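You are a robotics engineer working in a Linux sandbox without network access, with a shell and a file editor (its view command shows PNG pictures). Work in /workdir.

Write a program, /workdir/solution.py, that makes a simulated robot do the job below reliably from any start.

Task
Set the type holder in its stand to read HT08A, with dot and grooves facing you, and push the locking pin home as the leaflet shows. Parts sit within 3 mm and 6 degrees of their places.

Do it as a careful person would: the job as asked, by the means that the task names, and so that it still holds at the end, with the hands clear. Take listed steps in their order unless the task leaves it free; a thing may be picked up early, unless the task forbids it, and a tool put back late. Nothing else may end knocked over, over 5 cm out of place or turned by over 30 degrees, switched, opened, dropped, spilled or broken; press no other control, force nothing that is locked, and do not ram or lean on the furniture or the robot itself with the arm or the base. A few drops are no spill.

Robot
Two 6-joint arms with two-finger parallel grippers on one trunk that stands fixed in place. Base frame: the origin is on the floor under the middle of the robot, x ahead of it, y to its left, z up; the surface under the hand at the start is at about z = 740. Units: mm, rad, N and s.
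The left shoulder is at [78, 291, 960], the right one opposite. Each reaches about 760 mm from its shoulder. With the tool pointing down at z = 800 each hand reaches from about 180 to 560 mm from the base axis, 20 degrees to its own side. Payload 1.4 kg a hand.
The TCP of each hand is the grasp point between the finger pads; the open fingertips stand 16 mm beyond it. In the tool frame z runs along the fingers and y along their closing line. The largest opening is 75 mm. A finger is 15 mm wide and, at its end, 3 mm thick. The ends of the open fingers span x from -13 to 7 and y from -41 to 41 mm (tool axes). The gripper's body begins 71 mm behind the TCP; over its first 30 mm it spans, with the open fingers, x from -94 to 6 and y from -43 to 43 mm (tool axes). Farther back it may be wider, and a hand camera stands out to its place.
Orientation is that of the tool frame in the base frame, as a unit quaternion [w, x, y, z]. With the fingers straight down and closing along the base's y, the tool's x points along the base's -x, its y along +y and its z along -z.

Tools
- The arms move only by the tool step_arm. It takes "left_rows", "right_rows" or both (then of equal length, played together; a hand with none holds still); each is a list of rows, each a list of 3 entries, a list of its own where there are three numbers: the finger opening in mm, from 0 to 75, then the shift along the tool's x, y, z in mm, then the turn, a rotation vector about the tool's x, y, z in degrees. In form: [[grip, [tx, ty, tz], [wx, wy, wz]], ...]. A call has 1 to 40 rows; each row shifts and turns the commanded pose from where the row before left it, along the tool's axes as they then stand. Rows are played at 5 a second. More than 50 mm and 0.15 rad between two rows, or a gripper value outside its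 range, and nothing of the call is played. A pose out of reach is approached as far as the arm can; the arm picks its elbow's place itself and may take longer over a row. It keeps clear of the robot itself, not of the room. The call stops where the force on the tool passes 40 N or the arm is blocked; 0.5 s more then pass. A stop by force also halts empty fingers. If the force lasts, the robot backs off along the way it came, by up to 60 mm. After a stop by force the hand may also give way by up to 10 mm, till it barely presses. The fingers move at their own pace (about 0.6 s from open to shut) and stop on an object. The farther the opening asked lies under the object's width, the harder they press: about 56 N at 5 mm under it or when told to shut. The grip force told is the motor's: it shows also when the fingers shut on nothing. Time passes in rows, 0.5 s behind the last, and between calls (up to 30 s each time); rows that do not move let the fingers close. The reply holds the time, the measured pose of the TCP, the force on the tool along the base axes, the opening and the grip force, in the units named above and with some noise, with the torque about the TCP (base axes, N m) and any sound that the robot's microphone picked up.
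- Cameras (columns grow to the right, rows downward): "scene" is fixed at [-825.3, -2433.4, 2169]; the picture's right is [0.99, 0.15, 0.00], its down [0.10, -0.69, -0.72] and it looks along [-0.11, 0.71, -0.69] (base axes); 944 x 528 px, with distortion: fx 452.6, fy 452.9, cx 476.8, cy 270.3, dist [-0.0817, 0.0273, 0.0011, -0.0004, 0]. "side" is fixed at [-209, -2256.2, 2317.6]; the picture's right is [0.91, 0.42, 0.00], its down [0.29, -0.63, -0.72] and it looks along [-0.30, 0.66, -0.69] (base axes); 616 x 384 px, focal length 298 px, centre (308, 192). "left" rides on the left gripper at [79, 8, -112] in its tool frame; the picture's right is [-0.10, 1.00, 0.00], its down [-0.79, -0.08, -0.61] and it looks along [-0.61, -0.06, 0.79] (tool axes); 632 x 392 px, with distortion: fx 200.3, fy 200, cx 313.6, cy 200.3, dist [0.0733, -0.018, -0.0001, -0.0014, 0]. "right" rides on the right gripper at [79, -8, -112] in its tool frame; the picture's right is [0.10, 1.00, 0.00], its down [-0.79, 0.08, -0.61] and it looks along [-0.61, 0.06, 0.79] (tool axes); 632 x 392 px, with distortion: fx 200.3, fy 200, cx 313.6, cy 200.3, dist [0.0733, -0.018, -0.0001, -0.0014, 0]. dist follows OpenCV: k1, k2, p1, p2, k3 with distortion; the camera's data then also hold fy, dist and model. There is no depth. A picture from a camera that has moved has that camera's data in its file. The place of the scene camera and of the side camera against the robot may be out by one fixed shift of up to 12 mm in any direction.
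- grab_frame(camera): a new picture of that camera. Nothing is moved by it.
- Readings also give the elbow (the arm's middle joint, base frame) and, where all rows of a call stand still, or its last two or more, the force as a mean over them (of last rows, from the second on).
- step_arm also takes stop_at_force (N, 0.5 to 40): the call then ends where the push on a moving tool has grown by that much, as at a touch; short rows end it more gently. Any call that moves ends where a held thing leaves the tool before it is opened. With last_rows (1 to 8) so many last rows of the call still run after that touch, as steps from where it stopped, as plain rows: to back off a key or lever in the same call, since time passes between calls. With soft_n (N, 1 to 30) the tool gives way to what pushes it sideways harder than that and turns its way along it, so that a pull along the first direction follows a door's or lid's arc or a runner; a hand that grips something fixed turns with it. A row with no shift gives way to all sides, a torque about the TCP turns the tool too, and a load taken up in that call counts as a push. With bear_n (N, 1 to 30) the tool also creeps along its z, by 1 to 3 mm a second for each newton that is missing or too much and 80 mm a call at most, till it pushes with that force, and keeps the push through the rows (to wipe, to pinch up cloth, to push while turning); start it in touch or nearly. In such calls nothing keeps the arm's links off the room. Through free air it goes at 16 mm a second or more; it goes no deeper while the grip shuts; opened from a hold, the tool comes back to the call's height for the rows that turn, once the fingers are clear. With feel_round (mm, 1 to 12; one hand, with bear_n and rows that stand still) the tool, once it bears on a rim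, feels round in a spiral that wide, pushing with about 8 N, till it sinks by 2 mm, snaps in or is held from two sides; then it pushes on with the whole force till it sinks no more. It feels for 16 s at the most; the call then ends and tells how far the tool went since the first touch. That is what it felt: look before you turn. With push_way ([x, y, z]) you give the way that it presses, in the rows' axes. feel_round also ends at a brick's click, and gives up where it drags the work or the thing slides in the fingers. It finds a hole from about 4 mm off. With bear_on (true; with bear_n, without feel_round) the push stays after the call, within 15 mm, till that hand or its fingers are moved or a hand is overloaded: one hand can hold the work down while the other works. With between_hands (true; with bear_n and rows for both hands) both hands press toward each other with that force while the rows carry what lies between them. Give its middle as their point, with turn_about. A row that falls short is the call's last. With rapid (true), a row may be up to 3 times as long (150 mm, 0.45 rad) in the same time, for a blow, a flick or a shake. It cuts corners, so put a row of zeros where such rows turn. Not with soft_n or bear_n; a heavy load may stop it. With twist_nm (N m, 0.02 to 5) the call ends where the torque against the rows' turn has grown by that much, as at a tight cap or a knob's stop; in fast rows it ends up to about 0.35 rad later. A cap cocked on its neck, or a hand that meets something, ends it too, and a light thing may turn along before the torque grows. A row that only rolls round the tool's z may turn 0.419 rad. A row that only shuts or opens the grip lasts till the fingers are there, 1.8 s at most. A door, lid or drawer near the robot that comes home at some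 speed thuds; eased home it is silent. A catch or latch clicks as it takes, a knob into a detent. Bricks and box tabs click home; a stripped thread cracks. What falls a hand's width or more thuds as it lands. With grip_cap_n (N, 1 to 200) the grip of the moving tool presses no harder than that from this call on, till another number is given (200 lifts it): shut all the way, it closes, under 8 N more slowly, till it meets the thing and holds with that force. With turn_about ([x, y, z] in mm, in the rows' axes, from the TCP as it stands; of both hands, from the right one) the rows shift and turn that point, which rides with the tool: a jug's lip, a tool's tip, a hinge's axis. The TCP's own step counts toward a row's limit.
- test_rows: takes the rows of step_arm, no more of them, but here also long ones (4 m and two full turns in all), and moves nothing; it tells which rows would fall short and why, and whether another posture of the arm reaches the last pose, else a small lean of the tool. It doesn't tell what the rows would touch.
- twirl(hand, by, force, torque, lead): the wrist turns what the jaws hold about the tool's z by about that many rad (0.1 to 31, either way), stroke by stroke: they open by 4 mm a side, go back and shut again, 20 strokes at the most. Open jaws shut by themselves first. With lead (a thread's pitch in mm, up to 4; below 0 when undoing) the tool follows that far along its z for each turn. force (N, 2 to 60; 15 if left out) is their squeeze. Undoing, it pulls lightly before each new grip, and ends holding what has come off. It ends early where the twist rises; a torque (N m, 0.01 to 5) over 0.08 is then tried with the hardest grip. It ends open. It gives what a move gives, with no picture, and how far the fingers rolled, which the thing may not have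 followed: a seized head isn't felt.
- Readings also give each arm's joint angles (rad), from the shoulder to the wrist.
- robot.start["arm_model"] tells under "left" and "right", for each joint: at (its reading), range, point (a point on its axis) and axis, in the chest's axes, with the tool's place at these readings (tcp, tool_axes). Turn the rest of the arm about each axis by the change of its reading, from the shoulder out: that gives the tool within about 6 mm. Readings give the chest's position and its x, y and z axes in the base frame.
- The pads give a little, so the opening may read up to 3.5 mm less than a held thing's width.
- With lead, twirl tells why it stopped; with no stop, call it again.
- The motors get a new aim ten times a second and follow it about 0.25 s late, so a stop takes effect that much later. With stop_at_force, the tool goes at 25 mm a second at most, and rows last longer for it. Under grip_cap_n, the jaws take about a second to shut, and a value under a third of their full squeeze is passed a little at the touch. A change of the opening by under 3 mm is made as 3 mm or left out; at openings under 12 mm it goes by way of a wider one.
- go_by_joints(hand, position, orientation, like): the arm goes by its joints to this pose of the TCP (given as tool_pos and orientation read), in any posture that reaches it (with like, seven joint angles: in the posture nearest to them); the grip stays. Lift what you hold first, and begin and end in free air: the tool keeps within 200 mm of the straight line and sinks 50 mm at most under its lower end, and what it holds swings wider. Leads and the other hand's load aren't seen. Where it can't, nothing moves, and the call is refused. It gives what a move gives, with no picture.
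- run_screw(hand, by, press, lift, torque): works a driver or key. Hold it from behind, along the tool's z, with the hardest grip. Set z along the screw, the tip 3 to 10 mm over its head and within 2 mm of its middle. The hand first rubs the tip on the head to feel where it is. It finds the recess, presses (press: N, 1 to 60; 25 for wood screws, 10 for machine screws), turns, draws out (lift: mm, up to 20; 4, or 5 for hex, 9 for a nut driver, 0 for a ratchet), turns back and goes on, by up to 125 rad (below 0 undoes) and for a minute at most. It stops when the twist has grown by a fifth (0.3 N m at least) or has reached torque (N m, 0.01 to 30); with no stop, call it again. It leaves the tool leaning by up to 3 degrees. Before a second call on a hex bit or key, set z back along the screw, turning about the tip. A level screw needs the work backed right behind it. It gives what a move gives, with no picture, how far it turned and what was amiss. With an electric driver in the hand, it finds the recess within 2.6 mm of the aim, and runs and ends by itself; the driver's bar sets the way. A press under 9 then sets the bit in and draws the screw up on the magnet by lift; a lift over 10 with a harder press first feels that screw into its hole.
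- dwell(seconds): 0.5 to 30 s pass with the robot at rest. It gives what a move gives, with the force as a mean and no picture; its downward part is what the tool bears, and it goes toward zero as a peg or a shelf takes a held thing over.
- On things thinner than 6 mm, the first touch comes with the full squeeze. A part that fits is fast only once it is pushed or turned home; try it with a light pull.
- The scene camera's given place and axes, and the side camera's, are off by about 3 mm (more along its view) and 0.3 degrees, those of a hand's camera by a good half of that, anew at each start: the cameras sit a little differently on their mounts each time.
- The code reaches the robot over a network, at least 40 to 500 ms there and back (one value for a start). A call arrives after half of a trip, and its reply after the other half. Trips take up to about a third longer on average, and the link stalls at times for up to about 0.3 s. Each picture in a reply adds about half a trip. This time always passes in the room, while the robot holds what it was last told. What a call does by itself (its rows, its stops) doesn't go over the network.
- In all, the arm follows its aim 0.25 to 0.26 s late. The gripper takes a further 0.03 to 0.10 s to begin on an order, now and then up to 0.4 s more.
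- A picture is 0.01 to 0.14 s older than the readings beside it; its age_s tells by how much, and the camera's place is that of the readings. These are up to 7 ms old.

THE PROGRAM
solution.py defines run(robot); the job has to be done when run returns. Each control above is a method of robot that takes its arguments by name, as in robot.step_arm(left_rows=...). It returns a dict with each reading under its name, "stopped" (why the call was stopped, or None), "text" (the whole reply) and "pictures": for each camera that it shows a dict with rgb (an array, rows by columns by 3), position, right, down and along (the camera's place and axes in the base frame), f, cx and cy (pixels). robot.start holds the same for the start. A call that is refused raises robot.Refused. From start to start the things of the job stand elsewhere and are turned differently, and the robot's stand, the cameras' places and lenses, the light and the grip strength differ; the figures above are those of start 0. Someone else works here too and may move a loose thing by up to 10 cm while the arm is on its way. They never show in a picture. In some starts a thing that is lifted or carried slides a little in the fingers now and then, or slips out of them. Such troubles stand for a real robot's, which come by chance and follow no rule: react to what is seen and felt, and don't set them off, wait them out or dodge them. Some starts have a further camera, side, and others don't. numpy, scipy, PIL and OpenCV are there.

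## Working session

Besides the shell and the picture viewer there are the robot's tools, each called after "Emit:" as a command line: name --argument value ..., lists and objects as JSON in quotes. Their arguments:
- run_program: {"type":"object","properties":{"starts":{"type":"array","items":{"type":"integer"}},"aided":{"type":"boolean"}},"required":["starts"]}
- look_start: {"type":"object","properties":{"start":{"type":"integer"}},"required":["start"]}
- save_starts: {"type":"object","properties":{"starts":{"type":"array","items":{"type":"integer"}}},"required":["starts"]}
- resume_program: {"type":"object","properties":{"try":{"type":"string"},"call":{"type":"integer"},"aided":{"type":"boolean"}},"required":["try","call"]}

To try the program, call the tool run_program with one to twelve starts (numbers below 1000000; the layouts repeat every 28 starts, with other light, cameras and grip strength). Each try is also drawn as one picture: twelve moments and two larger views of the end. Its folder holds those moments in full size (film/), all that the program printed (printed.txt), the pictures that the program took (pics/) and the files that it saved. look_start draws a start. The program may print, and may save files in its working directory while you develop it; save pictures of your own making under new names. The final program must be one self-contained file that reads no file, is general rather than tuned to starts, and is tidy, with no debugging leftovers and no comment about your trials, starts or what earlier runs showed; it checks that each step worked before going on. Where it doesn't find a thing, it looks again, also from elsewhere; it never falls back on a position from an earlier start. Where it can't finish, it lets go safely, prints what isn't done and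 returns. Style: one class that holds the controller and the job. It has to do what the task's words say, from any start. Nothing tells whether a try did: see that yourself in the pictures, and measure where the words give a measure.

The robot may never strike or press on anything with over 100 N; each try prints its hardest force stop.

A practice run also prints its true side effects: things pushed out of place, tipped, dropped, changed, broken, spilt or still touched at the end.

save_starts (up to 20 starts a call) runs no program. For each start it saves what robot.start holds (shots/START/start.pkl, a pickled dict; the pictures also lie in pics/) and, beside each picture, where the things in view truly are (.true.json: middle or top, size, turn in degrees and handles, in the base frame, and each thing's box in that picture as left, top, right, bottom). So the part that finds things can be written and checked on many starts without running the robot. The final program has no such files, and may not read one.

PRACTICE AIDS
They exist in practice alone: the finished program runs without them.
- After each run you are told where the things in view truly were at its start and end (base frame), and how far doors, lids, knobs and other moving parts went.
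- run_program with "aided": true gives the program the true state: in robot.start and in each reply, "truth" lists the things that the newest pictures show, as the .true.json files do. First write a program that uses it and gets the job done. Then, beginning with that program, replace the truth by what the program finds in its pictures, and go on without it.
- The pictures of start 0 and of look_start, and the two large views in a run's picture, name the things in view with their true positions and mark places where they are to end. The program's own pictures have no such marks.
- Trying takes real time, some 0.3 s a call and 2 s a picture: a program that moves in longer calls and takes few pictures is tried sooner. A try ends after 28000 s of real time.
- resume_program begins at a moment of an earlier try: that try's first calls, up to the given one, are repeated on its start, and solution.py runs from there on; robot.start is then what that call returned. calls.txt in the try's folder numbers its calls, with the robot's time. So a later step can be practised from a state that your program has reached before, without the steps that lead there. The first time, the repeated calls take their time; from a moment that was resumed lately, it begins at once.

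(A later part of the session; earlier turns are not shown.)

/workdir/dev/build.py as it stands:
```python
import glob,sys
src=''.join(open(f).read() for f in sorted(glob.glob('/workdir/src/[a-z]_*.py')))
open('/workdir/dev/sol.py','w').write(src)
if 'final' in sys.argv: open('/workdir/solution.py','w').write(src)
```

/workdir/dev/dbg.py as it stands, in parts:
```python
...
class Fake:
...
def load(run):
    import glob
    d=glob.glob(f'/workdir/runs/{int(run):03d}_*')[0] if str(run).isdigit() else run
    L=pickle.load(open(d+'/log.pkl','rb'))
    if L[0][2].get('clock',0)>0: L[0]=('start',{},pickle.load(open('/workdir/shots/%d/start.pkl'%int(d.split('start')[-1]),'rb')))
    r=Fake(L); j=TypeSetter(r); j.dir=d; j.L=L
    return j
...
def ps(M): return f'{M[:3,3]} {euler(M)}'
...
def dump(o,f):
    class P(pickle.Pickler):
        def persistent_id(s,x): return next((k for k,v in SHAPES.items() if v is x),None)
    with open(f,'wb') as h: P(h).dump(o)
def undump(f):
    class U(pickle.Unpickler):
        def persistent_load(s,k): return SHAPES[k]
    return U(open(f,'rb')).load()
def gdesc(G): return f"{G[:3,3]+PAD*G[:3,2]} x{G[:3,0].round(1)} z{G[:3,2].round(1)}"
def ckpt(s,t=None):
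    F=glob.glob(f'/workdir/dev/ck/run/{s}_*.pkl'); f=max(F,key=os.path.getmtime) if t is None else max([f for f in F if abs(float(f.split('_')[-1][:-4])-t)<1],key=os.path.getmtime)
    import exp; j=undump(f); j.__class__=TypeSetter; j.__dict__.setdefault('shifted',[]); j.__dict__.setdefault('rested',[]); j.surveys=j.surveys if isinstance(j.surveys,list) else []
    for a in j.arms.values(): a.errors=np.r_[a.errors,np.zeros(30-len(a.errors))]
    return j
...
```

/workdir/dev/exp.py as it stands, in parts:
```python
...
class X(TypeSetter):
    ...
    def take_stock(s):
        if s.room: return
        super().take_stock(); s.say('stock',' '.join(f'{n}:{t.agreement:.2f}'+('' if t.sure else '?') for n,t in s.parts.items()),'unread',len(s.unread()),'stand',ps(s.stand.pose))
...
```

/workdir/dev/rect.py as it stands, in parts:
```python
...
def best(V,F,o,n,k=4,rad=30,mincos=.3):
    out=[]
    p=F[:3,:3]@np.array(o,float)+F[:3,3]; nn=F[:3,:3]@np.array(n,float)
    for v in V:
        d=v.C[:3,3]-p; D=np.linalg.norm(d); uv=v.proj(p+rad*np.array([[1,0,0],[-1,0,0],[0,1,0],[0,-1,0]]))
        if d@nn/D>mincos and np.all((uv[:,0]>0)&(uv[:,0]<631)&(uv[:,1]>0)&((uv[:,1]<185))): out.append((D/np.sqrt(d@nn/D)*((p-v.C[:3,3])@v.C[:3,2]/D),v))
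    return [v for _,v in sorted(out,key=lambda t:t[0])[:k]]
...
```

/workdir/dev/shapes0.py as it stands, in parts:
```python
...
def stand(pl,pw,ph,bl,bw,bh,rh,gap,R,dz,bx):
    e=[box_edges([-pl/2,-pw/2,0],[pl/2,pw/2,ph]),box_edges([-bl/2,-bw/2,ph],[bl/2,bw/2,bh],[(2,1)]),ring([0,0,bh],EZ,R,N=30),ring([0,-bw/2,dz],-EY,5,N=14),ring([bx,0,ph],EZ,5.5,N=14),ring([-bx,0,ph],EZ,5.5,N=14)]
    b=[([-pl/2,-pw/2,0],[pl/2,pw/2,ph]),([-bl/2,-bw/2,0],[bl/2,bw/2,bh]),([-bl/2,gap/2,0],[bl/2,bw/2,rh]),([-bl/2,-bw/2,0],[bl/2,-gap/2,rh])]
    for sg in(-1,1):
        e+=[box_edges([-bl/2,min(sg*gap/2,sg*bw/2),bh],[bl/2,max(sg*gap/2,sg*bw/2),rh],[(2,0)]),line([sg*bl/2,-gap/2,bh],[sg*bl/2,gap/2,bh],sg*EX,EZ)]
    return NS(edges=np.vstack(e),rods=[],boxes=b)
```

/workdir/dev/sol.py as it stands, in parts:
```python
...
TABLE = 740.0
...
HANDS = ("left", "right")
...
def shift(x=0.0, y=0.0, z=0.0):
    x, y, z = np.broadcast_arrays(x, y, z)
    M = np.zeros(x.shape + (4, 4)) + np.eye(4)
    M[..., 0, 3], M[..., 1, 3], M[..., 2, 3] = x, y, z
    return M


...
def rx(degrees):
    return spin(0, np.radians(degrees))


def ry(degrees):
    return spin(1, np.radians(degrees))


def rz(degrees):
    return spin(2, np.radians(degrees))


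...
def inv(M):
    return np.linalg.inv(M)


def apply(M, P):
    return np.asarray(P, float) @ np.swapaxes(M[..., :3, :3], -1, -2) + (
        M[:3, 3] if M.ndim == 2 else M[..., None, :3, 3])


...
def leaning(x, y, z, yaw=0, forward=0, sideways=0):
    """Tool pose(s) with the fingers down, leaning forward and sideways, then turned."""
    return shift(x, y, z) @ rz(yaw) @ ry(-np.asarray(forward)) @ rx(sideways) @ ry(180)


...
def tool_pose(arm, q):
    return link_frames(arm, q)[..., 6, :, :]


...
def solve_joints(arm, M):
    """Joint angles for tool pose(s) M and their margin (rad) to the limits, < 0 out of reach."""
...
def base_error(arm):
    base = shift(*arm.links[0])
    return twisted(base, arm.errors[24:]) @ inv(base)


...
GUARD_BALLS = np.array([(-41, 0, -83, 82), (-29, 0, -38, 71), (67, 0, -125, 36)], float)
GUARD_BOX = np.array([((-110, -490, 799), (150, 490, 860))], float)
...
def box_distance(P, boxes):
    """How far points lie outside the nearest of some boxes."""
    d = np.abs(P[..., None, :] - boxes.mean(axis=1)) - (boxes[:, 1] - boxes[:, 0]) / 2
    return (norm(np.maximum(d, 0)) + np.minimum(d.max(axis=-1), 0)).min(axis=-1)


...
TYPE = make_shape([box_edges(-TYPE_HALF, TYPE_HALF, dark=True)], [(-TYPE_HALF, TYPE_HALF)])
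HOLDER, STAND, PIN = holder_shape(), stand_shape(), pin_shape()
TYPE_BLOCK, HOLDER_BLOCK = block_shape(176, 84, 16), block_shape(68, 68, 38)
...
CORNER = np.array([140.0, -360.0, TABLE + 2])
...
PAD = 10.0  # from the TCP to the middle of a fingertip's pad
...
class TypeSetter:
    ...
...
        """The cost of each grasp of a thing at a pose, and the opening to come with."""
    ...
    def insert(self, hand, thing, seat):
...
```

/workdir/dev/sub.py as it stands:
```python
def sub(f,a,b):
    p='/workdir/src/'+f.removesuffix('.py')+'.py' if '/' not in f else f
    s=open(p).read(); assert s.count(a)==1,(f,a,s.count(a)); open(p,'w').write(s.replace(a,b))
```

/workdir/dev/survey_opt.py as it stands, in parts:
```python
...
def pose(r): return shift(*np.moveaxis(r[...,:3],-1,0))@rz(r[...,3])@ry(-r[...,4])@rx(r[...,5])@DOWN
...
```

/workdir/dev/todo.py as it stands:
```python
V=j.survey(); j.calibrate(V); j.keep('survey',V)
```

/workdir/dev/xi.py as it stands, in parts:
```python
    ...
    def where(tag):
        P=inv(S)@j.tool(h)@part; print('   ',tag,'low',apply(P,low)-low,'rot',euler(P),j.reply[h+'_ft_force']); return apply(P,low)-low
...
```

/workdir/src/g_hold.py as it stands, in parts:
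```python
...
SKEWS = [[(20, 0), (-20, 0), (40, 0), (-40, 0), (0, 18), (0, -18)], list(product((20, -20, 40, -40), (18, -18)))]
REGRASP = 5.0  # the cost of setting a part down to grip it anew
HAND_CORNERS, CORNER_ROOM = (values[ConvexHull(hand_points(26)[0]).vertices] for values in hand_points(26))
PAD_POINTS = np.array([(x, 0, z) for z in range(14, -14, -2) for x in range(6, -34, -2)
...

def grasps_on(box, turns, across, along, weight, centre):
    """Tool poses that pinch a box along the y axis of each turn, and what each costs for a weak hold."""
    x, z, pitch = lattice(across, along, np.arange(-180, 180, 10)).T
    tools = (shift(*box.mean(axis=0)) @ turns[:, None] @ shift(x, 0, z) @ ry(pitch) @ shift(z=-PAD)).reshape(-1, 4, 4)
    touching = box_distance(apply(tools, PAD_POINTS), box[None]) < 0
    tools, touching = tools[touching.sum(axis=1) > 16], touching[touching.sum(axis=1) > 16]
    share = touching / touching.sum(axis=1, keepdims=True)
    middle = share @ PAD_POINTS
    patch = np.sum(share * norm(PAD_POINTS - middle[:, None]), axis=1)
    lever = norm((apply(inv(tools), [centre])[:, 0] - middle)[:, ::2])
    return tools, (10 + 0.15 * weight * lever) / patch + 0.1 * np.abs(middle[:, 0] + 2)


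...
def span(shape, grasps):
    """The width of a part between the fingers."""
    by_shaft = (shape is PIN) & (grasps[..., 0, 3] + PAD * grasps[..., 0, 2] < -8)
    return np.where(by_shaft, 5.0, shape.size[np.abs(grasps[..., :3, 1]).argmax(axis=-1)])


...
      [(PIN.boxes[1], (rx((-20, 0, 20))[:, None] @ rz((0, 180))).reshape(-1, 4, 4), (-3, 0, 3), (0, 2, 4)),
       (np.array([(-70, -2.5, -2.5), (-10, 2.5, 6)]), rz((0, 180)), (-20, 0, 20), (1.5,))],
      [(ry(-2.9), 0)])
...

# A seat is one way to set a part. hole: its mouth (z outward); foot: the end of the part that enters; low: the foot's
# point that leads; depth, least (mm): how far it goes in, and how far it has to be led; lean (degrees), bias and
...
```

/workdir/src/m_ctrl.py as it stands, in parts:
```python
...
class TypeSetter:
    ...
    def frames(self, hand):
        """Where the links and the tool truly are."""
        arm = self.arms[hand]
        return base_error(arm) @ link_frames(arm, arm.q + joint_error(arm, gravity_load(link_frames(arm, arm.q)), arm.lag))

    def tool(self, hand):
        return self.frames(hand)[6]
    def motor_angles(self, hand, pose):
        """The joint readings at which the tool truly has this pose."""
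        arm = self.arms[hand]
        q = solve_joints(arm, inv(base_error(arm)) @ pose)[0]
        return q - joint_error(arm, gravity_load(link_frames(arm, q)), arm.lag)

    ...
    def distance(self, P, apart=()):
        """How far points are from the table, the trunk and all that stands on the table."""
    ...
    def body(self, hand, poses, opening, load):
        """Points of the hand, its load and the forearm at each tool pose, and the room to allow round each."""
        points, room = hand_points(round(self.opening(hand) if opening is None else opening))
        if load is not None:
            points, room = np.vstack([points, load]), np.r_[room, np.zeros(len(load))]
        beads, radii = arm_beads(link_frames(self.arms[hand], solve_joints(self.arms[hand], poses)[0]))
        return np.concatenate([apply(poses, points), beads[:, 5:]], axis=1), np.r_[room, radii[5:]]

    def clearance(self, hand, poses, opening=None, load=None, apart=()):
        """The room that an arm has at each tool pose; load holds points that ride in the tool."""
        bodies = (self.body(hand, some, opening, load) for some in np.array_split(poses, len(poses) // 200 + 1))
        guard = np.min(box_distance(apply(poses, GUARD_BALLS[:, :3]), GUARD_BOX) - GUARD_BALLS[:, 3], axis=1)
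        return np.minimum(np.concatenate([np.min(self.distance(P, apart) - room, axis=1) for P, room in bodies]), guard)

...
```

```bash
cd /workdir && cat > /tmp/t1.py <<'EOF'
import sys; sys.path.insert(0,'/workdir/dev')
from dbg import *
import exp
j,V=undump('/workdir/dev/ck/survey21.pkl'); j.__class__=TypeSetter; j.surveys=[]
j.survey=lambda: V; j.calibrate=lambda v: None; j.take_stock(); del j.survey,j.calibrate; dump(j,'/workdir/dev/ck/stock21.pkl')
EOF
python3 /tmp/t1.py; cat > /tmp/t2.py <<'EOF'
import sys; sys.path.insert(0,'/workdir/dev')
from dbg import *
j=undump('/workdir/dev/ck/stock21.pkl'); T=j.parts['pin']; print(ps(T.pose),[ps(t.pose) for t in j.things if t.shape is TYPE_BLOCK])
for x in (9,-15,-30,-45,-60,-75):
  for roll in (0,15,30,45):
    out=[]
    for yaw in (-40,-20,0,20,40):
        G=np.array([shift(x,0,0)@rz(yaw)@rx(s*roll)@rz(f)@shift(z=2)@ry(p)@shift(z=-PAD) for s in(-1,1) for f in (0,180) for p in range(120,241,10)])
        t=T.pose@G; best=-99,
        for h in HANDS:
            k=solve_joints(j.arms[h],t)[1]>.08
            if not k.any(): continue
            op=round((14 if x>0 else 5)+6+.3*abs(yaw)); P,r=j.body(h,t[k],op,None); d=j.distance(P,[T])-r
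            tab=(P[...,2]-TABLE).min(1); d=np.where(P[...,2]<TABLE+6,9,d).min(1); g=np.min(box_distance(apply(t[k], GUARD_BALLS[:, :3]), GUARD_BOX) - GUARD_BALLS[:, 3], axis=1)
            c=np.minimum(d,g); i=c.argmax(); best=max(best,(c[i],d[i],g[i],tab[i]))
        out.append(' '.join(f'{v:3.0f}' for v in best[1:]))
    print(f'{x:4}{roll:3} |',' | '.join(out))
EOF
python3 /tmp/t2.py
```

```text
[174.63 184.14 747.2 ] [  0.79  -2.57 106.15] ['[277.32  97.51 738.61] [ -0.08   0.05 -89.61]']
   9  0 |   2  -9 -41 | -23 -37 -47 | -14 -16 -47 | -11  -7 -11 |  -9   4 -11
   9 15 |   3  -6 -49 |  -6 -32  -2 | -11 -13 -54 |  -9 -12  -2 | -13   1  -3
   9 30 |  -0  -4 -54 |   6 -18  -6 | -12 -11 -25 |  -8  -7  -4 | -12   6 -11
   9 45 |  -5  -2 -10 |  -2  -6 -11 |  -6  -4  -4 |  -9  -0  -6 | -10   3  -9
 -15  0 |   2  -3 -42 |  -6 -31 -40 | -14 -19 -30 | -11  -1 -12 | -13  10 -12
 -15 15 |   1   0 -49 |  -1 -25  -2 | -12 -12 -37 |  -9  -5  -2 | -13  22 -56
 -15 30 |  -3  -2 -20 |  -1 -12  -5 |  -2  -8  -1 | -10  -3  -2 | -11   8  -5
 -15 45 |  -8   3 -25 |  -5  -1 -30 |  -6  -3  -4 | -10   3  -4 | -11  10  -7
 -30  0 |  -1   1 -43 |  -1 -28 -41 | -12 -15 -31 | -12   3 -13 | -12  14 -13
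 -30 15 |  -3   4 -50 |   3 -21  -2 | -12 -10  -2 |  -6  -1  -2 | -13  25 -56
 -30 30 |  -6  -0  -5 |  -6  -7  -5 |  -3  -4  -1 |  -6   1  -3 | -12  12  -6
 -30 45 |  -7   9  -7 |  -4  -6  -9 |  -7   4  -4 | -10   7  -5 | -12  14  -7
 -45  0 |  -6  -2 -25 |   2 -24 -42 | -12 -11 -31 | -12   1  -1 | -12  12  -1
 -45 15 |  -6  -6  -3 |   7 -17  -3 |  -7  -8  -2 | -10   3  -3 | -13  16  -4
 -45 30 |  -4  -6  -7 |  -5  -3  -5 |  -3  -0  -2 |  -6   5  -3 | -12  12  -6
 -45 45 |  -7   1  -9 |  -7   6  -5 |  -7   5  -5 | -11  12  -6 | -13  18  -8
 -60  0 |  -9  -2  -8 |   2 -21 -42 | -11  -7 -32 | -12  17 -32 | -13  28 -32
 -60 15 |  -8  -5 -29 |   7 -13  -4 |  -7  -6  -2 |  -7   7  -4 | -10  15  -4
 -60 30 |   1  -2  -8 |  -3  -0  -6 |   3  -1  -5 |  -4  10  -4 | -11  16  -6
 -60 45 |  -8  11 -10 |  -7   8  -6 |  -6  14  -5 | -10  16  -6 | -12  22  -9
 -75  0 |  -9  13 -45 |  -5 -17 -43 | -12  -3 -33 | -12  20 -32 | -12  32 -33
 -75 15 |  -3  -0  -4 |  -0  -9  -5 |  -4  -2  -3 |  -7  12  -4 |  -7  19  -5
 -75 30 |  -4   6  -9 |  -5   5  -7 |   2   0  -5 |  -5  -1  -7 | -12  20  -7
 -75 45 |  -8  10 -10 |  -7  12  -7 |  -8  13  -7 |  -9   8  -8 | -10  10  -9
```

```bash
cd /workdir && cat > /tmp/t2.py <<'EOF'
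import sys; sys.path.insert(0,'/workdir/dev')
from dbg import *
for j in [undump('/workdir/dev/ck/stock21.pkl')]+[ckpt(s) for s in (17,18,20,24,22)]:
  print('stand',j.stand.pose[:2,3])
  for h,a in j.arms.items():
    P=leaning(190,150 if h=='left' else 0,760,0,-30); M=tool_pose(a,j.motor_angles(h,P))
    print('  ',h,np.degrees(a.errors[:6]).round(1),a.errors[24:27].round(1),'tcp',(M-P)[:3,3].round(),'ball',(apply(M,GUARD_BALLS[0,:3])-apply(P,GUARD_BALLS[0,:3])).round())
EOF
python3 /tmp/t2.py; grep -l -i guard dev/*.py /tmp/*.py | head
```

```text
stand [408.26  47.87]
   left [ 1.   0.2  0.3  3.1  2.7 -4. ] [ 0.4  3.3 -3.8] tcp [ 8. -4. -5.] ball [ 5. -9. -0.]
   right [ 0.6  0.3  0.2  2.   0.4 -1.5] [-0.4 -3.3 -2.2] tcp [ 6. 12.  2.] ball [6. 7. 2.]
stand [516.36  66.71]
   left [ 2.7 -0.1  0.5  2.4  2.3  2.5] [ 1.1  1.4 -1.9] tcp [  2. -10.  -5.] ball [ -1. -13.  -1.]
   right [ 2.2 -0.1 -0.3 -2.2 -0.1  0.6] [-1.1 -1.4 -0.5] tcp [ 4. -9.  6.] ball [  6. -10.   3.]
stand [456.12 148.89]
   left [-0.3 -0.2 -0.   3.6 -0.3  0.6] [ 0.1 -1.4 -4. ] tcp [ 8. -6. -3.] ball [ 6. -3. -0.]
   right [ 0.3  0.8 -0.7  4.2  1.1 -2.3] [-0.1  1.4 -5.1] tcp [ 5. 12.  1.] ball [4. 6. 2.]
stand [466.75 115.5 ]
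   left [ 1.9  0.2  0.1  2.9 -0.2  0.2] [ 0.9  0.  -4.2] tcp [ -1. -11.  -1.] ball [ -2. -11.   1.]
   right [ 2.   0.4 -0.2 -2.5 -0.3 -0.7] [-0.9 -0.   0.3] tcp [ 2. -9.  7.] ball [  4. -11.   4.]
stand [473.85  41.89]
   left [-0.7  0.3  0.1 -1.7  0.8  0.9] [-0.3 -1.  -0.2] tcp [-4.  5.  5.] ball [-3.  5.  2.]
   right [-0.8 -0.2 -0.1  0.8  0.5 -1.7] [ 0.3  1.  -0.8] tcp [-5.  4.  1.] ball [-4.  3.  1.]
stand [557.52  45.34]
   left [-0.5  0.7 -0.2  2.9 -0.3 -2.1] [-0.1  0.7 -3.5] tcp [ 5. -4. -2.] ball [ 4. -3. -0.]
   right [-0.1  0.9 -0.2  3.7  0.9 -2. ] [ 0.1 -0.7 -2.3] tcp [ 4. 16.  1.] ball [ 3. 11.  2.]
dev/final_v1.py
dev/sol.py
dev/tmp1.py
/tmp/t2.py
```

Emit:
save_starts --starts '[21,49,77]'

```text
shots/21: start.pkl, pics/000_scene.true.json, pics/000_right.true.json, pics/000_left.true.json, pics/000_side.true.json
shots/49: start.pkl, pics/000_scene.true.json, pics/000_right.true.json, pics/000_left.true.json, pics/000_side.true.json
shots/77: start.pkl, pics/000_scene.true.json, pics/000_right.true.json, pics/000_left.true.json, pics/000_side.true.json
```

```bash
cd /workdir && python3 - <<'EOF'
import json,pickle
for s in (21,49,77):
    T={}
    for c in ('scene','right','left','side'):
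        d=json.load(open(f'shots/{s}/pics/000_{c}.true.json'))
        for t in (d if isinstance(d,list) else d.get('things',d.get('truth'))): T[t['name']]=t
    st=pickle.load(open(f'shots/{s}/start.pkl','rb'))
    print(s,[(n[:8],T[n].get('centre')) for n in ('locking pin','letter h type','type holder') if n in T],st['pictures']['scene']['position'])
EOF
```

```text
21 [('locking ', [198.0, 152.0, 745.0]), ('letter h', [188.0, 67.0, 761.0]), ('type hol', [469.0, 91.0, 773.0])] [  432.7 -2089.8  2085.4]
49 [('locking ', [198.0, 152.0, 745.0]), ('letter h', [188.0, 67.0, 761.0]), ('type hol', [469.0, 91.0, 773.0])] [  717.4 -2134.2  1645.1]
77 [('locking ', [198.0, 152.0, 745.0]), ('letter h', [188.0, 67.0, 761.0]), ('type hol', [469.0, 91.0, 773.0])] [  567.2 -1804.4  2236.5]
```

```bash
cd /workdir && cat > /tmp/e1.py <<'EOF'
import sys; sys.path.insert(0,'dev')
from sub import sub
sub('src/m_ctrl.py','''        guard = np.min(box_distance(apply(poses, GUARD_BALLS[:, :3]), GUARD_BOX) - GUARD_BALLS[:, 3], axis=1)
''','''        arm = self.arms[hand]
        read = tool_pose(arm, solve_joints(arm, inv(base_error(arm)) @ poses)[0] - arm.errors[:6])
        guard = np.min(box_distance(apply(read, GUARD_BALLS[:, :3]), GUARD_BOX) - GUARD_BALLS[:, 3], axis=1)
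''')
sub('src/g_hold.py','''(np.array([(-70, -2.5, -2.5), (-10, 2.5, 6)]), rz((0, 180)), (-20, 0, 20), (1.5,))],''','''(np.array([(-90, -2.5, -2.5), (-4, 2.5, 2.5)]), PIN_ROLLS, range(-30, 31, 15), (3.5, 5))],''')
sub('src/g_hold.py','''(rx((-20, 0, 20))[:, None] @ rz((0, 180))).reshape(-1, 4, 4), (-3''','''PIN_ROLLS, (-3''')
sub('src/g_hold.py','''HAND_CORNERS, CORNER''','''PIN_ROLLS = (rx((-20, 0, 20))[:, None] @ rz((0, 180))).reshape(-1, 4, 4)
HAND_CORNERS, CORNER''')
sub('src/g_hold.py','''    tools, touching = tools[touching.sum(axis=1) > 16], touching[touching.sum(axis=1) > 16]
''','''    enough = touching.sum(axis=1) > 1.15 * min(np.min(box[1] - box[0]), 14)
    tools, touching = tools[enough], touching[enough]
''')
EOF
python3 /tmp/e1.py; python3 dev/build.py; cat > /tmp/t2.py <<'EOF'
import sys; sys.path.insert(0,'/workdir/dev')
from dbg import *
j=undump('/workdir/dev/ck/stock21.pkl'); print(len(PIN.grasps),(span(PIN,PIN.grasps)==5).sum(),len(TYPE.grasps),len(HOLDER.grasps))
for n in ('H','pin'):
  T=j.parts[n]
  for sk in [(0,0)]+SKEWS[0]+SKEWS[1]:
    for h in HANDS:
        c,o=j.access(h,T,T.pose,T.shape.grasps,sk); c=c+T.shape.costs
        if np.isfinite(c).any(): k=c.argmin(); print(n,sk,h,np.isfinite(c).sum(),c[k].round(1),o[k],gdesc(T.shape.grasps[k]))
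EOF
python3 /tmp/t2.py
```

```text
4104 2160 3312 2376
H (20, -18) left 2 12.3 47.0 [-3.  0. 15.] x[ 0.9 -0.   0.5] z[ 0.5 -0.  -0.9]
H (20, -18) right 2 12.3 47.0 [-3.  0. 15.] x[ 0.9 -0.   0.5] z[ 0.5 -0.  -0.9]
H (-40, 18) right 1 17.0 53.0 [-3.  0. 18.] x[ 0.9 -0.   0.3] z[ 0.3 -0.  -0.9]
```

```bash
cd /workdir && python3 - <<'EOF'
s=open('/workdir/src/g_hold.py').read()
a=s.index('def grasps_on'); b=s.index('# A seat is one way')
print(s[a:b])
EOF
```

```text
def grasps_on(box, turns, across, along, weight, centre):
    """Tool poses that pinch a box along the y axis of each turn, and what each costs for a weak hold."""
    x, z, pitch = lattice(across, along, np.arange(-180, 180, 10)).T
    tools = (shift(*box.mean(axis=0)) @ turns[:, None] @ shift(x, 0, z) @ ry(pitch) @ shift(z=-PAD)).reshape(-1, 4, 4)
    touching = box_distance(apply(tools, PAD_POINTS), box[None]) < 0
    enough = touching.sum(axis=1) > 1.15 * min(np.min(box[1] - box[0]), 14)
    tools, touching = tools[enough], touching[enough]
    share = touching / touching.sum(axis=1, keepdims=True)
    middle = share @ PAD_POINTS
    patch = np.sum(share * norm(PAD_POINTS - middle[:, None]), axis=1)
    lever = norm((apply(inv(tools), [centre])[:, 0] - middle)[:, ::2])
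    return tools, (10 + 0.15 * weight * lever) / patch + 0.1 * np.abs(middle[:, 0] + 2)


def equip(shape, size, weight, centre, sink, holds, rests):
    """Adds to a shape its grasps and its poses of rest on a table, with their costs.

    sink is how far the fingers go beyond a grasp to be sure of its depth."""
    shape.size, shape.weight, shape.centre, shape.sink = np.array(size), weight, np.array(centre, float), sink
    shape.reach = norm(shape.skin - centre).max()
    shape.grasps, shape.costs = map(np.concatenate, zip(*[grasps_on(*hold, weight, centre) for hold in holds]))
    shape.rests = [(shift(z=-apply(turn, shape.skin)[:, 2].min()) @ turn @ shift(*-shape.centre * [1, 1, 0]), cost)
                   for turn, cost in rests]


def span(shape, grasps):
    """The width of a part between the fingers."""
    by_shaft = (shape is PIN) & (grasps[..., 0, 3] + PAD * grasps[..., 0, 2] < -8)
    return np.where(by_shaft, 5.0, shape.size[np.abs(grasps[..., :3, 1]).argmax(axis=-1)])


equip(TYPE, 2 * TYPE_HALF, 0.6, (0, 0, 0), 1.0,
      [(TYPE.boxes[0], rz((0, 90, 180, 270)), (-3, 0, 3), (-18, -10, 0, 6, 11, 15, 18)),
       (TYPE.boxes[0], rx((-90, 90)), (-2, 2), (-2, 2))],
      [(rx(0), 0), (rx(90), 2), (rx(-90), 2), (ry(90), 2), (ry(-90), 2)])
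equip(HOLDER, 2 * HEAD_HALF, 4.6, (0, 0, -21), 1.0,
      [(HOLDER.boxes[0], rz((0, 180)), (-30, -15, 0, 15, 30), (-5, 0, 4)),
       (HOLDER.boxes[0], rx((-90, 90)), (-36, -28, -20, 20, 28, 36), (-6, 0, 6))],
      [(rx(0), 0.5), (ry(90), 1), (ry(-90), 1)])
equip(PIN, (18, 14, 14), 0.4, (-12, 0, 0), 3.5,
      [(PIN.boxes[1], PIN_ROLLS, (-3, 0, 3), (0, 2, 4)),
       (np.array([(-90, -2.5, -2.5), (-4, 2.5, 2.5)]), PIN_ROLLS, range(-30, 31, 15), (3.5, 5))],
      [(ry(-2.9), 0)])
TYPE.slides = HOLDER.slides = slides(range(-12, 13, 2), range(-14, 27, 2))
PIN.slides = slides([0], (0, 3))
TYPE.costs += 3.0 * (span(TYPE, TYPE.grasps) != 14)
PIN.costs += 6.0 * (span(PIN, PIN.grasps) != 14)
PIN.costs += norm(PIN.grasps[:, 0, :3] + [np.cos(0.45), 0, np.sin(0.45)])
```

```bash
cd /workdir && cat dev/todo.py | head -20 && wc -l src/*.py && cat src/g_hold.py
```

```text
V=j.survey(); j.calibrate(V); j.keep('survey',V)
   205 src/a_geom.py
   218 src/b_cam.py
   130 src/c_hand.py
   287 src/d_shape.py
   287 src/e_room.py
   161 src/f_read.py
   146 src/g_hold.py
   311 src/m_ctrl.py
   163 src/n_find.py
   116 src/p_plan.py
   434 src/q_job.py
  2458 total


# ---------------------------------------------------------------- ways to hold and seat the parts

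PAD = 10.0  # from the TCP to the middle of a fingertip's pad
ENDWISE = 40.0  # a grip that is wider holds a type by its ends
SKEWS = [[(20, 0), (-20, 0), (40, 0), (-40, 0), (0, 18), (0, -18)], list(product((20, -20, 40, -40), (18, -18)))]
REGRASP = 5.0  # the cost of setting a part down to grip it anew
PIN_ROLLS = (rx((-20, 0, 20))[:, None] @ rz((0, 180))).reshape(-1, 4, 4)
HAND_CORNERS, CORNER_ROOM = (values[ConvexHull(hand_points(26)[0]).vertices] for values in hand_points(26))
PAD_POINTS = np.array([(x, 0, z) for z in range(14, -14, -2) for x in range(6, -34, -2)
                       if x > np.interp(-z, -FINGER[:, 0], FINGER[:, 1])], float)


def slides(across, along):
    """The ways in which a part may shift and turn between the fingers."""
    x, z, pitch = lattice(across, along, range(-33, 34, 3)).T
    return shift(x, 0, z + PAD) @ ry(pitch) @ shift(z=-PAD)


def grasps_on(box, turns, across, along, weight, centre):
    """Tool poses that pinch a box along the y axis of each turn, and what each costs for a weak hold."""
    x, z, pitch = lattice(across, along, np.arange(-180, 180, 10)).T
    tools = (shift(*box.mean(axis=0)) @ turns[:, None] @ shift(x, 0, z) @ ry(pitch) @ shift(z=-PAD)).reshape(-1, 4, 4)
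    touching = box_distance(apply(tools, PAD_POINTS), box[None]) < 0
    enough = touching.sum(axis=1) > 1.15 * min(np.min(box[1] - box[0]), 14)
    tools, touching = tools[enough], touching[enough]
    share = touching / touching.sum(axis=1, keepdims=True)
    middle = share @ PAD_POINTS
    patch = np.sum(share * norm(PAD_POINTS - middle[:, None]), axis=1)
    lever = norm((apply(inv(tools), [centre])[:, 0] - middle)[:, ::2])
    return tools, (10 + 0.15 * weight * lever) / patch + 0.1 * np.abs(middle[:, 0] + 2)


def equip(shape, size, weight, centre, sink, holds, rests):
    """Adds to a shape its grasps and its poses of rest on a table, with their costs.

    sink is how far the fingers go beyond a grasp to be sure of its depth."""
    shape.size, shape.weight, shape.centre, shape.sink = np.array(size), weight, np.array(centre, float), sink
    shape.reach = norm(shape.skin - centre).max()
    shape.grasps, shape.costs = map(np.concatenate, zip(*[grasps_on(*hold, weight, centre) for hold in holds]))
    shape.rests = [(shift(z=-apply(turn, shape.skin)[:, 2].min()) @ turn @ shift(*-shape.centre * [1, 1, 0]), cost)
                   for turn, cost in rests]


def span(shape, grasps):
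    """The width of a part between the fingers."""
    by_shaft = (shape is PIN) & (grasps[..., 0, 3] + PAD * grasps[..., 0, 2] < -8)
    return np.where(by_shaft, 5.0, shape.size[np.abs(grasps[..., :3, 1]).argmax(axis=-1)])


equip(TYPE, 2 * TYPE_HALF, 0.6, (0, 0, 0), 1.0,
      [(TYPE.boxes[0], rz((0, 90, 180, 270)), (-3, 0, 3), (-18, -10, 0, 6, 11, 15, 18)),
       (TYPE.boxes[0], rx((-90, 90)), (-2, 2), (-2, 2))],
      [(rx(0), 0), (rx(90), 2), (rx(-90), 2), (ry(90), 2), (ry(-90), 2)])
equip(HOLDER, 2 * HEAD_HALF, 4.6, (0, 0, -21), 1.0,
      [(HOLDER.boxes[0], rz((0, 180)), (-30, -15, 0, 15, 30), (-5, 0, 4)),
       (HOLDER.boxes[0], rx((-90, 90)), (-36, -28, -20, 20, 28, 36), (-6, 0, 6))],
      [(rx(0), 0.5), (ry(90), 1), (ry(-90), 1)])
equip(PIN, (18, 14, 14), 0.4, (-12, 0, 0), 3.5,
      [(PIN.boxes[1], PIN_ROLLS, (-3, 0, 3), (0, 2, 4)),
       (np.array([(-90, -2.5, -2.5), (-4, 2.5, 2.5)]), PIN_ROLLS, range(-30, 31, 15), (3.5, 5))],
      [(ry(-2.9), 0)])
TYPE.slides = HOLDER.slides = slides(range(-12, 13, 2), range(-14, 27, 2))
PIN.slides = slides([0], (0, 3))
TYPE.costs += 3.0 * (span(TYPE, TYPE.grasps) != 14)
PIN.costs += 6.0 * (span(PIN, PIN.grasps) != 14)
PIN.costs += norm(PIN.grasps[:, 0, :3] + [np.cos(0.45), 0, np.sin(0.45)])


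# A seat is one way to set a part. hole: its mouth (z outward); foot: the end of the part that enters; low: the foot's
# point that leads; depth, least (mm): how far it goes in, and how far it has to be led; lean (degrees), bias and
# hover (mm): how it comes; press, keep, slide and push (N): the forces to land, to stay down, to rub and to finish.


def holder_seats(stand):
    return [Record(hole=stand @ shift(z=SEAT), foot=shift(z=-HOLDER_HEIGHT), low=SHANK_RADIUS * way, depth=39.0,
                   least=39.0, lean=13.0, bias=4.0, hover=25.0, press=3.0, keep=2.0, slide=4.0, push=8.0, cost=0.0,
                   hands=HANDS) for way in (EX, -EY)]


def type_seats(holder, slot):
    return [Record(hole=holder @ shift((slot - 2) * SLOT_PITCH), foot=shift(z=-TYPE_HALF[2]),
                   low=np.array([7.0, back, 0]), depth=SLOT_DEPTH, least=8.0, lean=lean, bias=bias, hover=33.0,
                   press=2.5, keep=3.0, slide=4.2, push=4.0, cost=0.3 * (back < 0) + 2.0 * (lean < 20), hands=HANDS)
            for lean, bias in ((21.0, 5.8), (14.0, 4.2)) for back in (7, -7)]


def pin_seats(holder):
    return [Record(hole=holder @ shift(*PIN_HOLE) @ ry(90) @ rz(roll), foot=shift(-PIN_SHAFT) @ ry(90), low=0 * EX,
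                   depth=90.0, least=87.5, lean=0.0, bias=0.0, hover=22.0, push=12.0, cost=0.0, hands=HANDS[1:])
            for roll in (0, -20, 20)]


def seat_pose(seat, height, aside=0.0, lean=0.0):
    """The part's pose with its foot so far out of the hole, moved and leaning towards its low point."""
    way = unit(seat.low)
    return (seat.hole @ shift(*(seat.low + aside * way + height * EZ))
            @ frame(rotation(np.cross(EZ, way) * np.radians(lean))) @ shift(*-seat.low) @ inv(seat.foot))


def way_up(tools):
    """The steepest way up that the part between open fingers doesn't bar."""
    return unit(EZ - tools[..., :3, 1] * tools[..., 2:3, 1])


def moved(M, by):
    return shift(*np.moveaxis(by, -1, 0)) @ M


def askew(tools, skew):
    """Tool poses turned and leant sideways about their pads; closing fingers turn a loose part along."""
    pads = (shift(*np.moveaxis(tools[..., :3, 3] + PAD * tools[..., :3, 2], -1, 0))
            @ spin(2, np.arctan2(tools[..., 1, 1], tools[..., 0, 1])))
    return pads @ rz(skew[0]) @ ry(skew[1]) @ inv(pads) @ tools


def crowding(room):
    """The cost of having only so much room."""
    return np.where(room > 1, 6 / (1 + np.maximum(room, 1)), np.inf)


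def alike(poses, pose):
    return (norm(poses[:, :3, 3] - pose[:3, 3]) < 15) & (angle_between(poses, pose) < 25)


def cheapest_chain(start, efforts, prices, weak, finish):
    """The costs of the best way over one to three rests, and those rests.

    Costs are by hand and grasp: start to pick the part up, efforts to reach it at each rest, weak for the hold and
    finish to seat it. Without finish the way ends at its first rest."""
    onward, worth = finish, prices
    for _ in range(0 if finish is None else 3):
        worth = prices + REGRASP + np.min(efforts + (weak + onward), axis=(1, 2))
        onward = np.minimum(finish, np.min(efforts + worth[:, None, None], axis=0))
    chain = [np.argmin(np.min(start + efforts, axis=(1, 2)) + worth)]
    while finish is not None and len(chain) < 3:
        side, k = np.unravel_index(np.argmin(efforts[chain[-1]] + weak + onward), finish.shape)
        if finish[side, k] <= onward[side, k]:
            break
        chain.append(np.argmin(efforts[:, side, k] + worth))
    return start + efforts[chain[0]] + worth[chain[0]], chain


def title(name):
    return f"type {name}" if len(name) == 1 else name
```

```bash
cd /workdir && cat src/p_plan.py
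```

```text
    # ------------------------------------------------------------ planning

    def effort(self, hand, tools, lift=35, held=False):
        """A quick guess of how awkward it is to come down to each tool pose; inf where it can't be done.

        Here and below, a grip that is held and measured needs less to spare than one that is only planned."""
        tilt, held = np.degrees(np.arccos(np.clip(-tools[:, 2, 2], -1, 1))), np.broadcast_to(held, len(tools))
        costs, some = np.full(len(tools), np.inf), np.flatnonzero(tilt < 62 + 6 * held)
        corners = apply(shift(z=2 * held[some]) @ tools[some], HAND_CORNERS)
        some = some[np.all((corners[..., 2] - CORNER_ROOM > TABLE - 1) & (corners[..., 1] < self.room.wall - 12), axis=1)]
        margin = solve_joints(self.arms[hand], np.array([tools[some], shift(z=lift) @ tools[some]]))[1].min(axis=0)
        margin = np.maximum(margin + 0.05 * held[some], 0.08)
        costs[some] = np.where(margin > 0.08, (tilt[some] / 35) ** 2 + (0.2 / margin) ** 2, np.inf)
        failures = sum(alike(tools, failed) for side, failed in self.failures if side == hand)
        across = np.maximum(tools[:, 1, 3] * (1 if hand == "right" else -1) - 150, 0) / 40
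        return costs + across + 2.0 * failures ** 2

    def access(self, hand, thing, pose, grasps, skew=(0, 0), held=False):
        """The cost of each grasp of a thing at a pose, and the opening to come with."""
        tools, widths, held = askew(pose @ grasps, skew), span(thing.shape, grasps), np.broadcast_to(held, len(grasps))
        efforts = self.effort(hand, tools, held=held) + np.abs(skew) @ [0.125, 0.2]
        efforts[any(skew) & (widths > ENDWISE)] = np.inf
        costs, openings = np.full(len(grasps), np.inf), np.zeros(len(grasps))
        for width, (play, price) in product(np.unique(widths), ((16, 0), (8, 1.5))):
            opening = round(min(width + play + np.abs(skew) @ [0.7, 0.15], 75))
            some = np.flatnonzero((widths == width) & (costs > efforts + price + 1))
            way = moved(tools[some], np.array([0, 12, 30])[:, None, None] * way_up(tools[some])).reshape(-1, 4, 4)
            room = self.clearance(hand, way, opening, apart=[thing])
            if thing.shape is HOLDER:
                room[box_distance(apply(inv(pose) @ way, hand_points(opening)[0][::3]), HOLDER.boxes).min(axis=1) < 3] = 0
            cost = efforts[some] + price + crowding(room.reshape(3, -1).min(axis=0) + 2 * held[some])
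            openings[some[cost < costs[some]]] = opening
            costs[some] = np.minimum(costs[some], cost)
        return costs, openings

    def seating(self, hand, thing, seat, grasps, held=False):
        """The cost of seating a part with each grasp."""
        if hand not in seat.hands:
            return np.full(len(grasps), np.inf)
        stages = [seat_pose(seat, seat.hover, 0, seat.lean), seat_pose(seat, -1, 0, seat.lean), seat_pose(seat, 2),
                  seat_pose(seat, -seat.least), seat_pose(seat, -seat.depth)]
        costs = seat.cost + np.max([self.effort(hand, stage @ grasps, 0, held) for stage in stages[:-1]], axis=0)
        costs[span(thing.shape, grasps) != thing.shape.size[1]] = np.inf
        some = np.flatnonzero(np.isfinite(costs))
        room = [self.clearance(hand, stage @ grasps[some], thing.shape.size[1] + 4, apart=[thing]) for stage in stages]
        costs[some] += crowding(np.min(room[:-1], axis=0) + 1.5 * np.broadcast_to(held, len(grasps))[some])
        costs[some] += room[-1] < 1.5
        return costs

    def table_room(self, P, thing):
        """How far the spots under points are from the table's rim and from all that stands on it but the thing."""
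        return at_voxels(self.room.table[..., None], P) * self.distance(P * [1, 1, 0] + (TABLE + 7) * EZ, [thing])

    def open_places(self, thing):
        """Frames on open parts of the table, and the cost of taking a part to each."""
        spots, radii = lattice(range(240, 600, 20), range(-200, 400, 20), [TABLE]), np.arange(0, 105, 8)
        free = np.all(self.table_room(spots[:, None, None] + radii[:, None, None] * SPOKES, thing) > 6, axis=2)
        free = radii[np.cumprod(free, axis=1).sum(axis=1) - 1] * free[:, 0]
        to_stand = norm(spots - self.stand.pose[:3, 3])
        costs = (120 / (free + 1.0) + norm(spots - thing.pose[:3, 3]) / 400 + to_stand / 600
                 + 9 * (free < min(thing.shape.reach, 30) + 10) + 9 * (to_stand < 110))
        places = distinct(shift(*spots.T), -costs, 10, np.zeros((1, 3)), 60)
        return places, costs[cKDTree(spots).query(places[:, :3, 3])[1]]

    def resting_places(self, thing):
        """Poses in which a part could stand on open parts of the table, and their costs."""
        rests = [(place @ rz(yaw) @ rest, near + cost * (1 if thing.sure else 5))
                 for place, near in zip(*self.open_places(thing)) if near < 9
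                 for rest, cost in thing.shape.rests for yaw in range(0, 360, 45)]
        poses, costs = np.array([pose for pose, _ in rests]).reshape(-1, 4, 4), np.array([cost for _, cost in rests])
        P = apply(poses, thing.shape.skin[::4])
        costs += sum(3.0 * alike(poses, rest) for name, rest in self.rested if name == thing.name)
        fits = np.all(self.table_room(P[:, :, None] + 14 * SPOKES[::4], thing) > 6, axis=(1, 2))
        return poses[fits], costs[fits]

    def plan(self, thing, seats, only, skew):
        """The next carry of a part: to its "seat", else to a "rest" where it can be gripped anew. None if there is no way.

        Without seats any rest will do, and if there is none the part is to be laid down anyhow."""
        grasps, weak, bearer = thing.shape.grasps, thing.shape.costs, self.holding(thing)
        if bearer:
            grasps, weak = np.concatenate([grasps, [inv(thing.grip)]]), np.r_[weak, np.inf]
            start, openings = np.full((2, 2, len(grasps)), np.inf)
            start[HANDS.index(bearer), -1] = 0
        else:
            start, openings = np.swapaxes([self.access(hand, thing, thing.pose, grasps, skew) for hand in HANDS], 0, 1)
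            start += weak
        if not np.isfinite(start).any():
            return None

        def carry(costs, **goal):
            side, k = np.unravel_index(costs.argmin(), costs.shape)[-2:]
            return Record(hand=HANDS[side], grasp=grasps[k], opening=openings[side, k], skew=skew, cost=costs.min(), **goal)

        direct, finish, held = None, None, np.isinf(weak)
        if seats:
            ways = np.array([[self.seating(hand, thing, seat, grasps, held) for hand in HANDS] for seat in seats])
            finish, k = ways.min(axis=0), np.min(start + ways, axis=(1, 2)).argmin()
            if only != "rest" and np.isfinite(start + ways[k]).any():
                direct = carry(start + ways[k], seat=seats[k])
            if only == "seat" or direct and direct.cost < finish.min() + REGRASP:
                return direct
        rests, prices = self.resting_places(thing)
        efforts = np.array([[self.effort(hand, rest @ grasps, held=held) for hand in HANDS] for rest in rests]) + crowding(16)
        checked = np.zeros(len(rests), bool)
        while len(rests):
            doubts = np.where(checked, 0, 0.3 * checked.sum() if checked.sum() < 48 else np.inf)
            costs, chain = cheapest_chain(start, efforts, prices + doubts, weak, finish)
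            if not costs.min() < (direct.cost if direct else np.inf):
                break
            if checked[chain].all():
                return carry(costs, seat=None, rest=rests[chain[0]])
            k = chain[checked[chain].argmin()]
            efforts[k], checked[k] = [self.access(hand, thing, rests[k], grasps, held=held)[0] for hand in HANDS], True
        return direct if seats else carry(start + 99, seat=None, rest=None)
```

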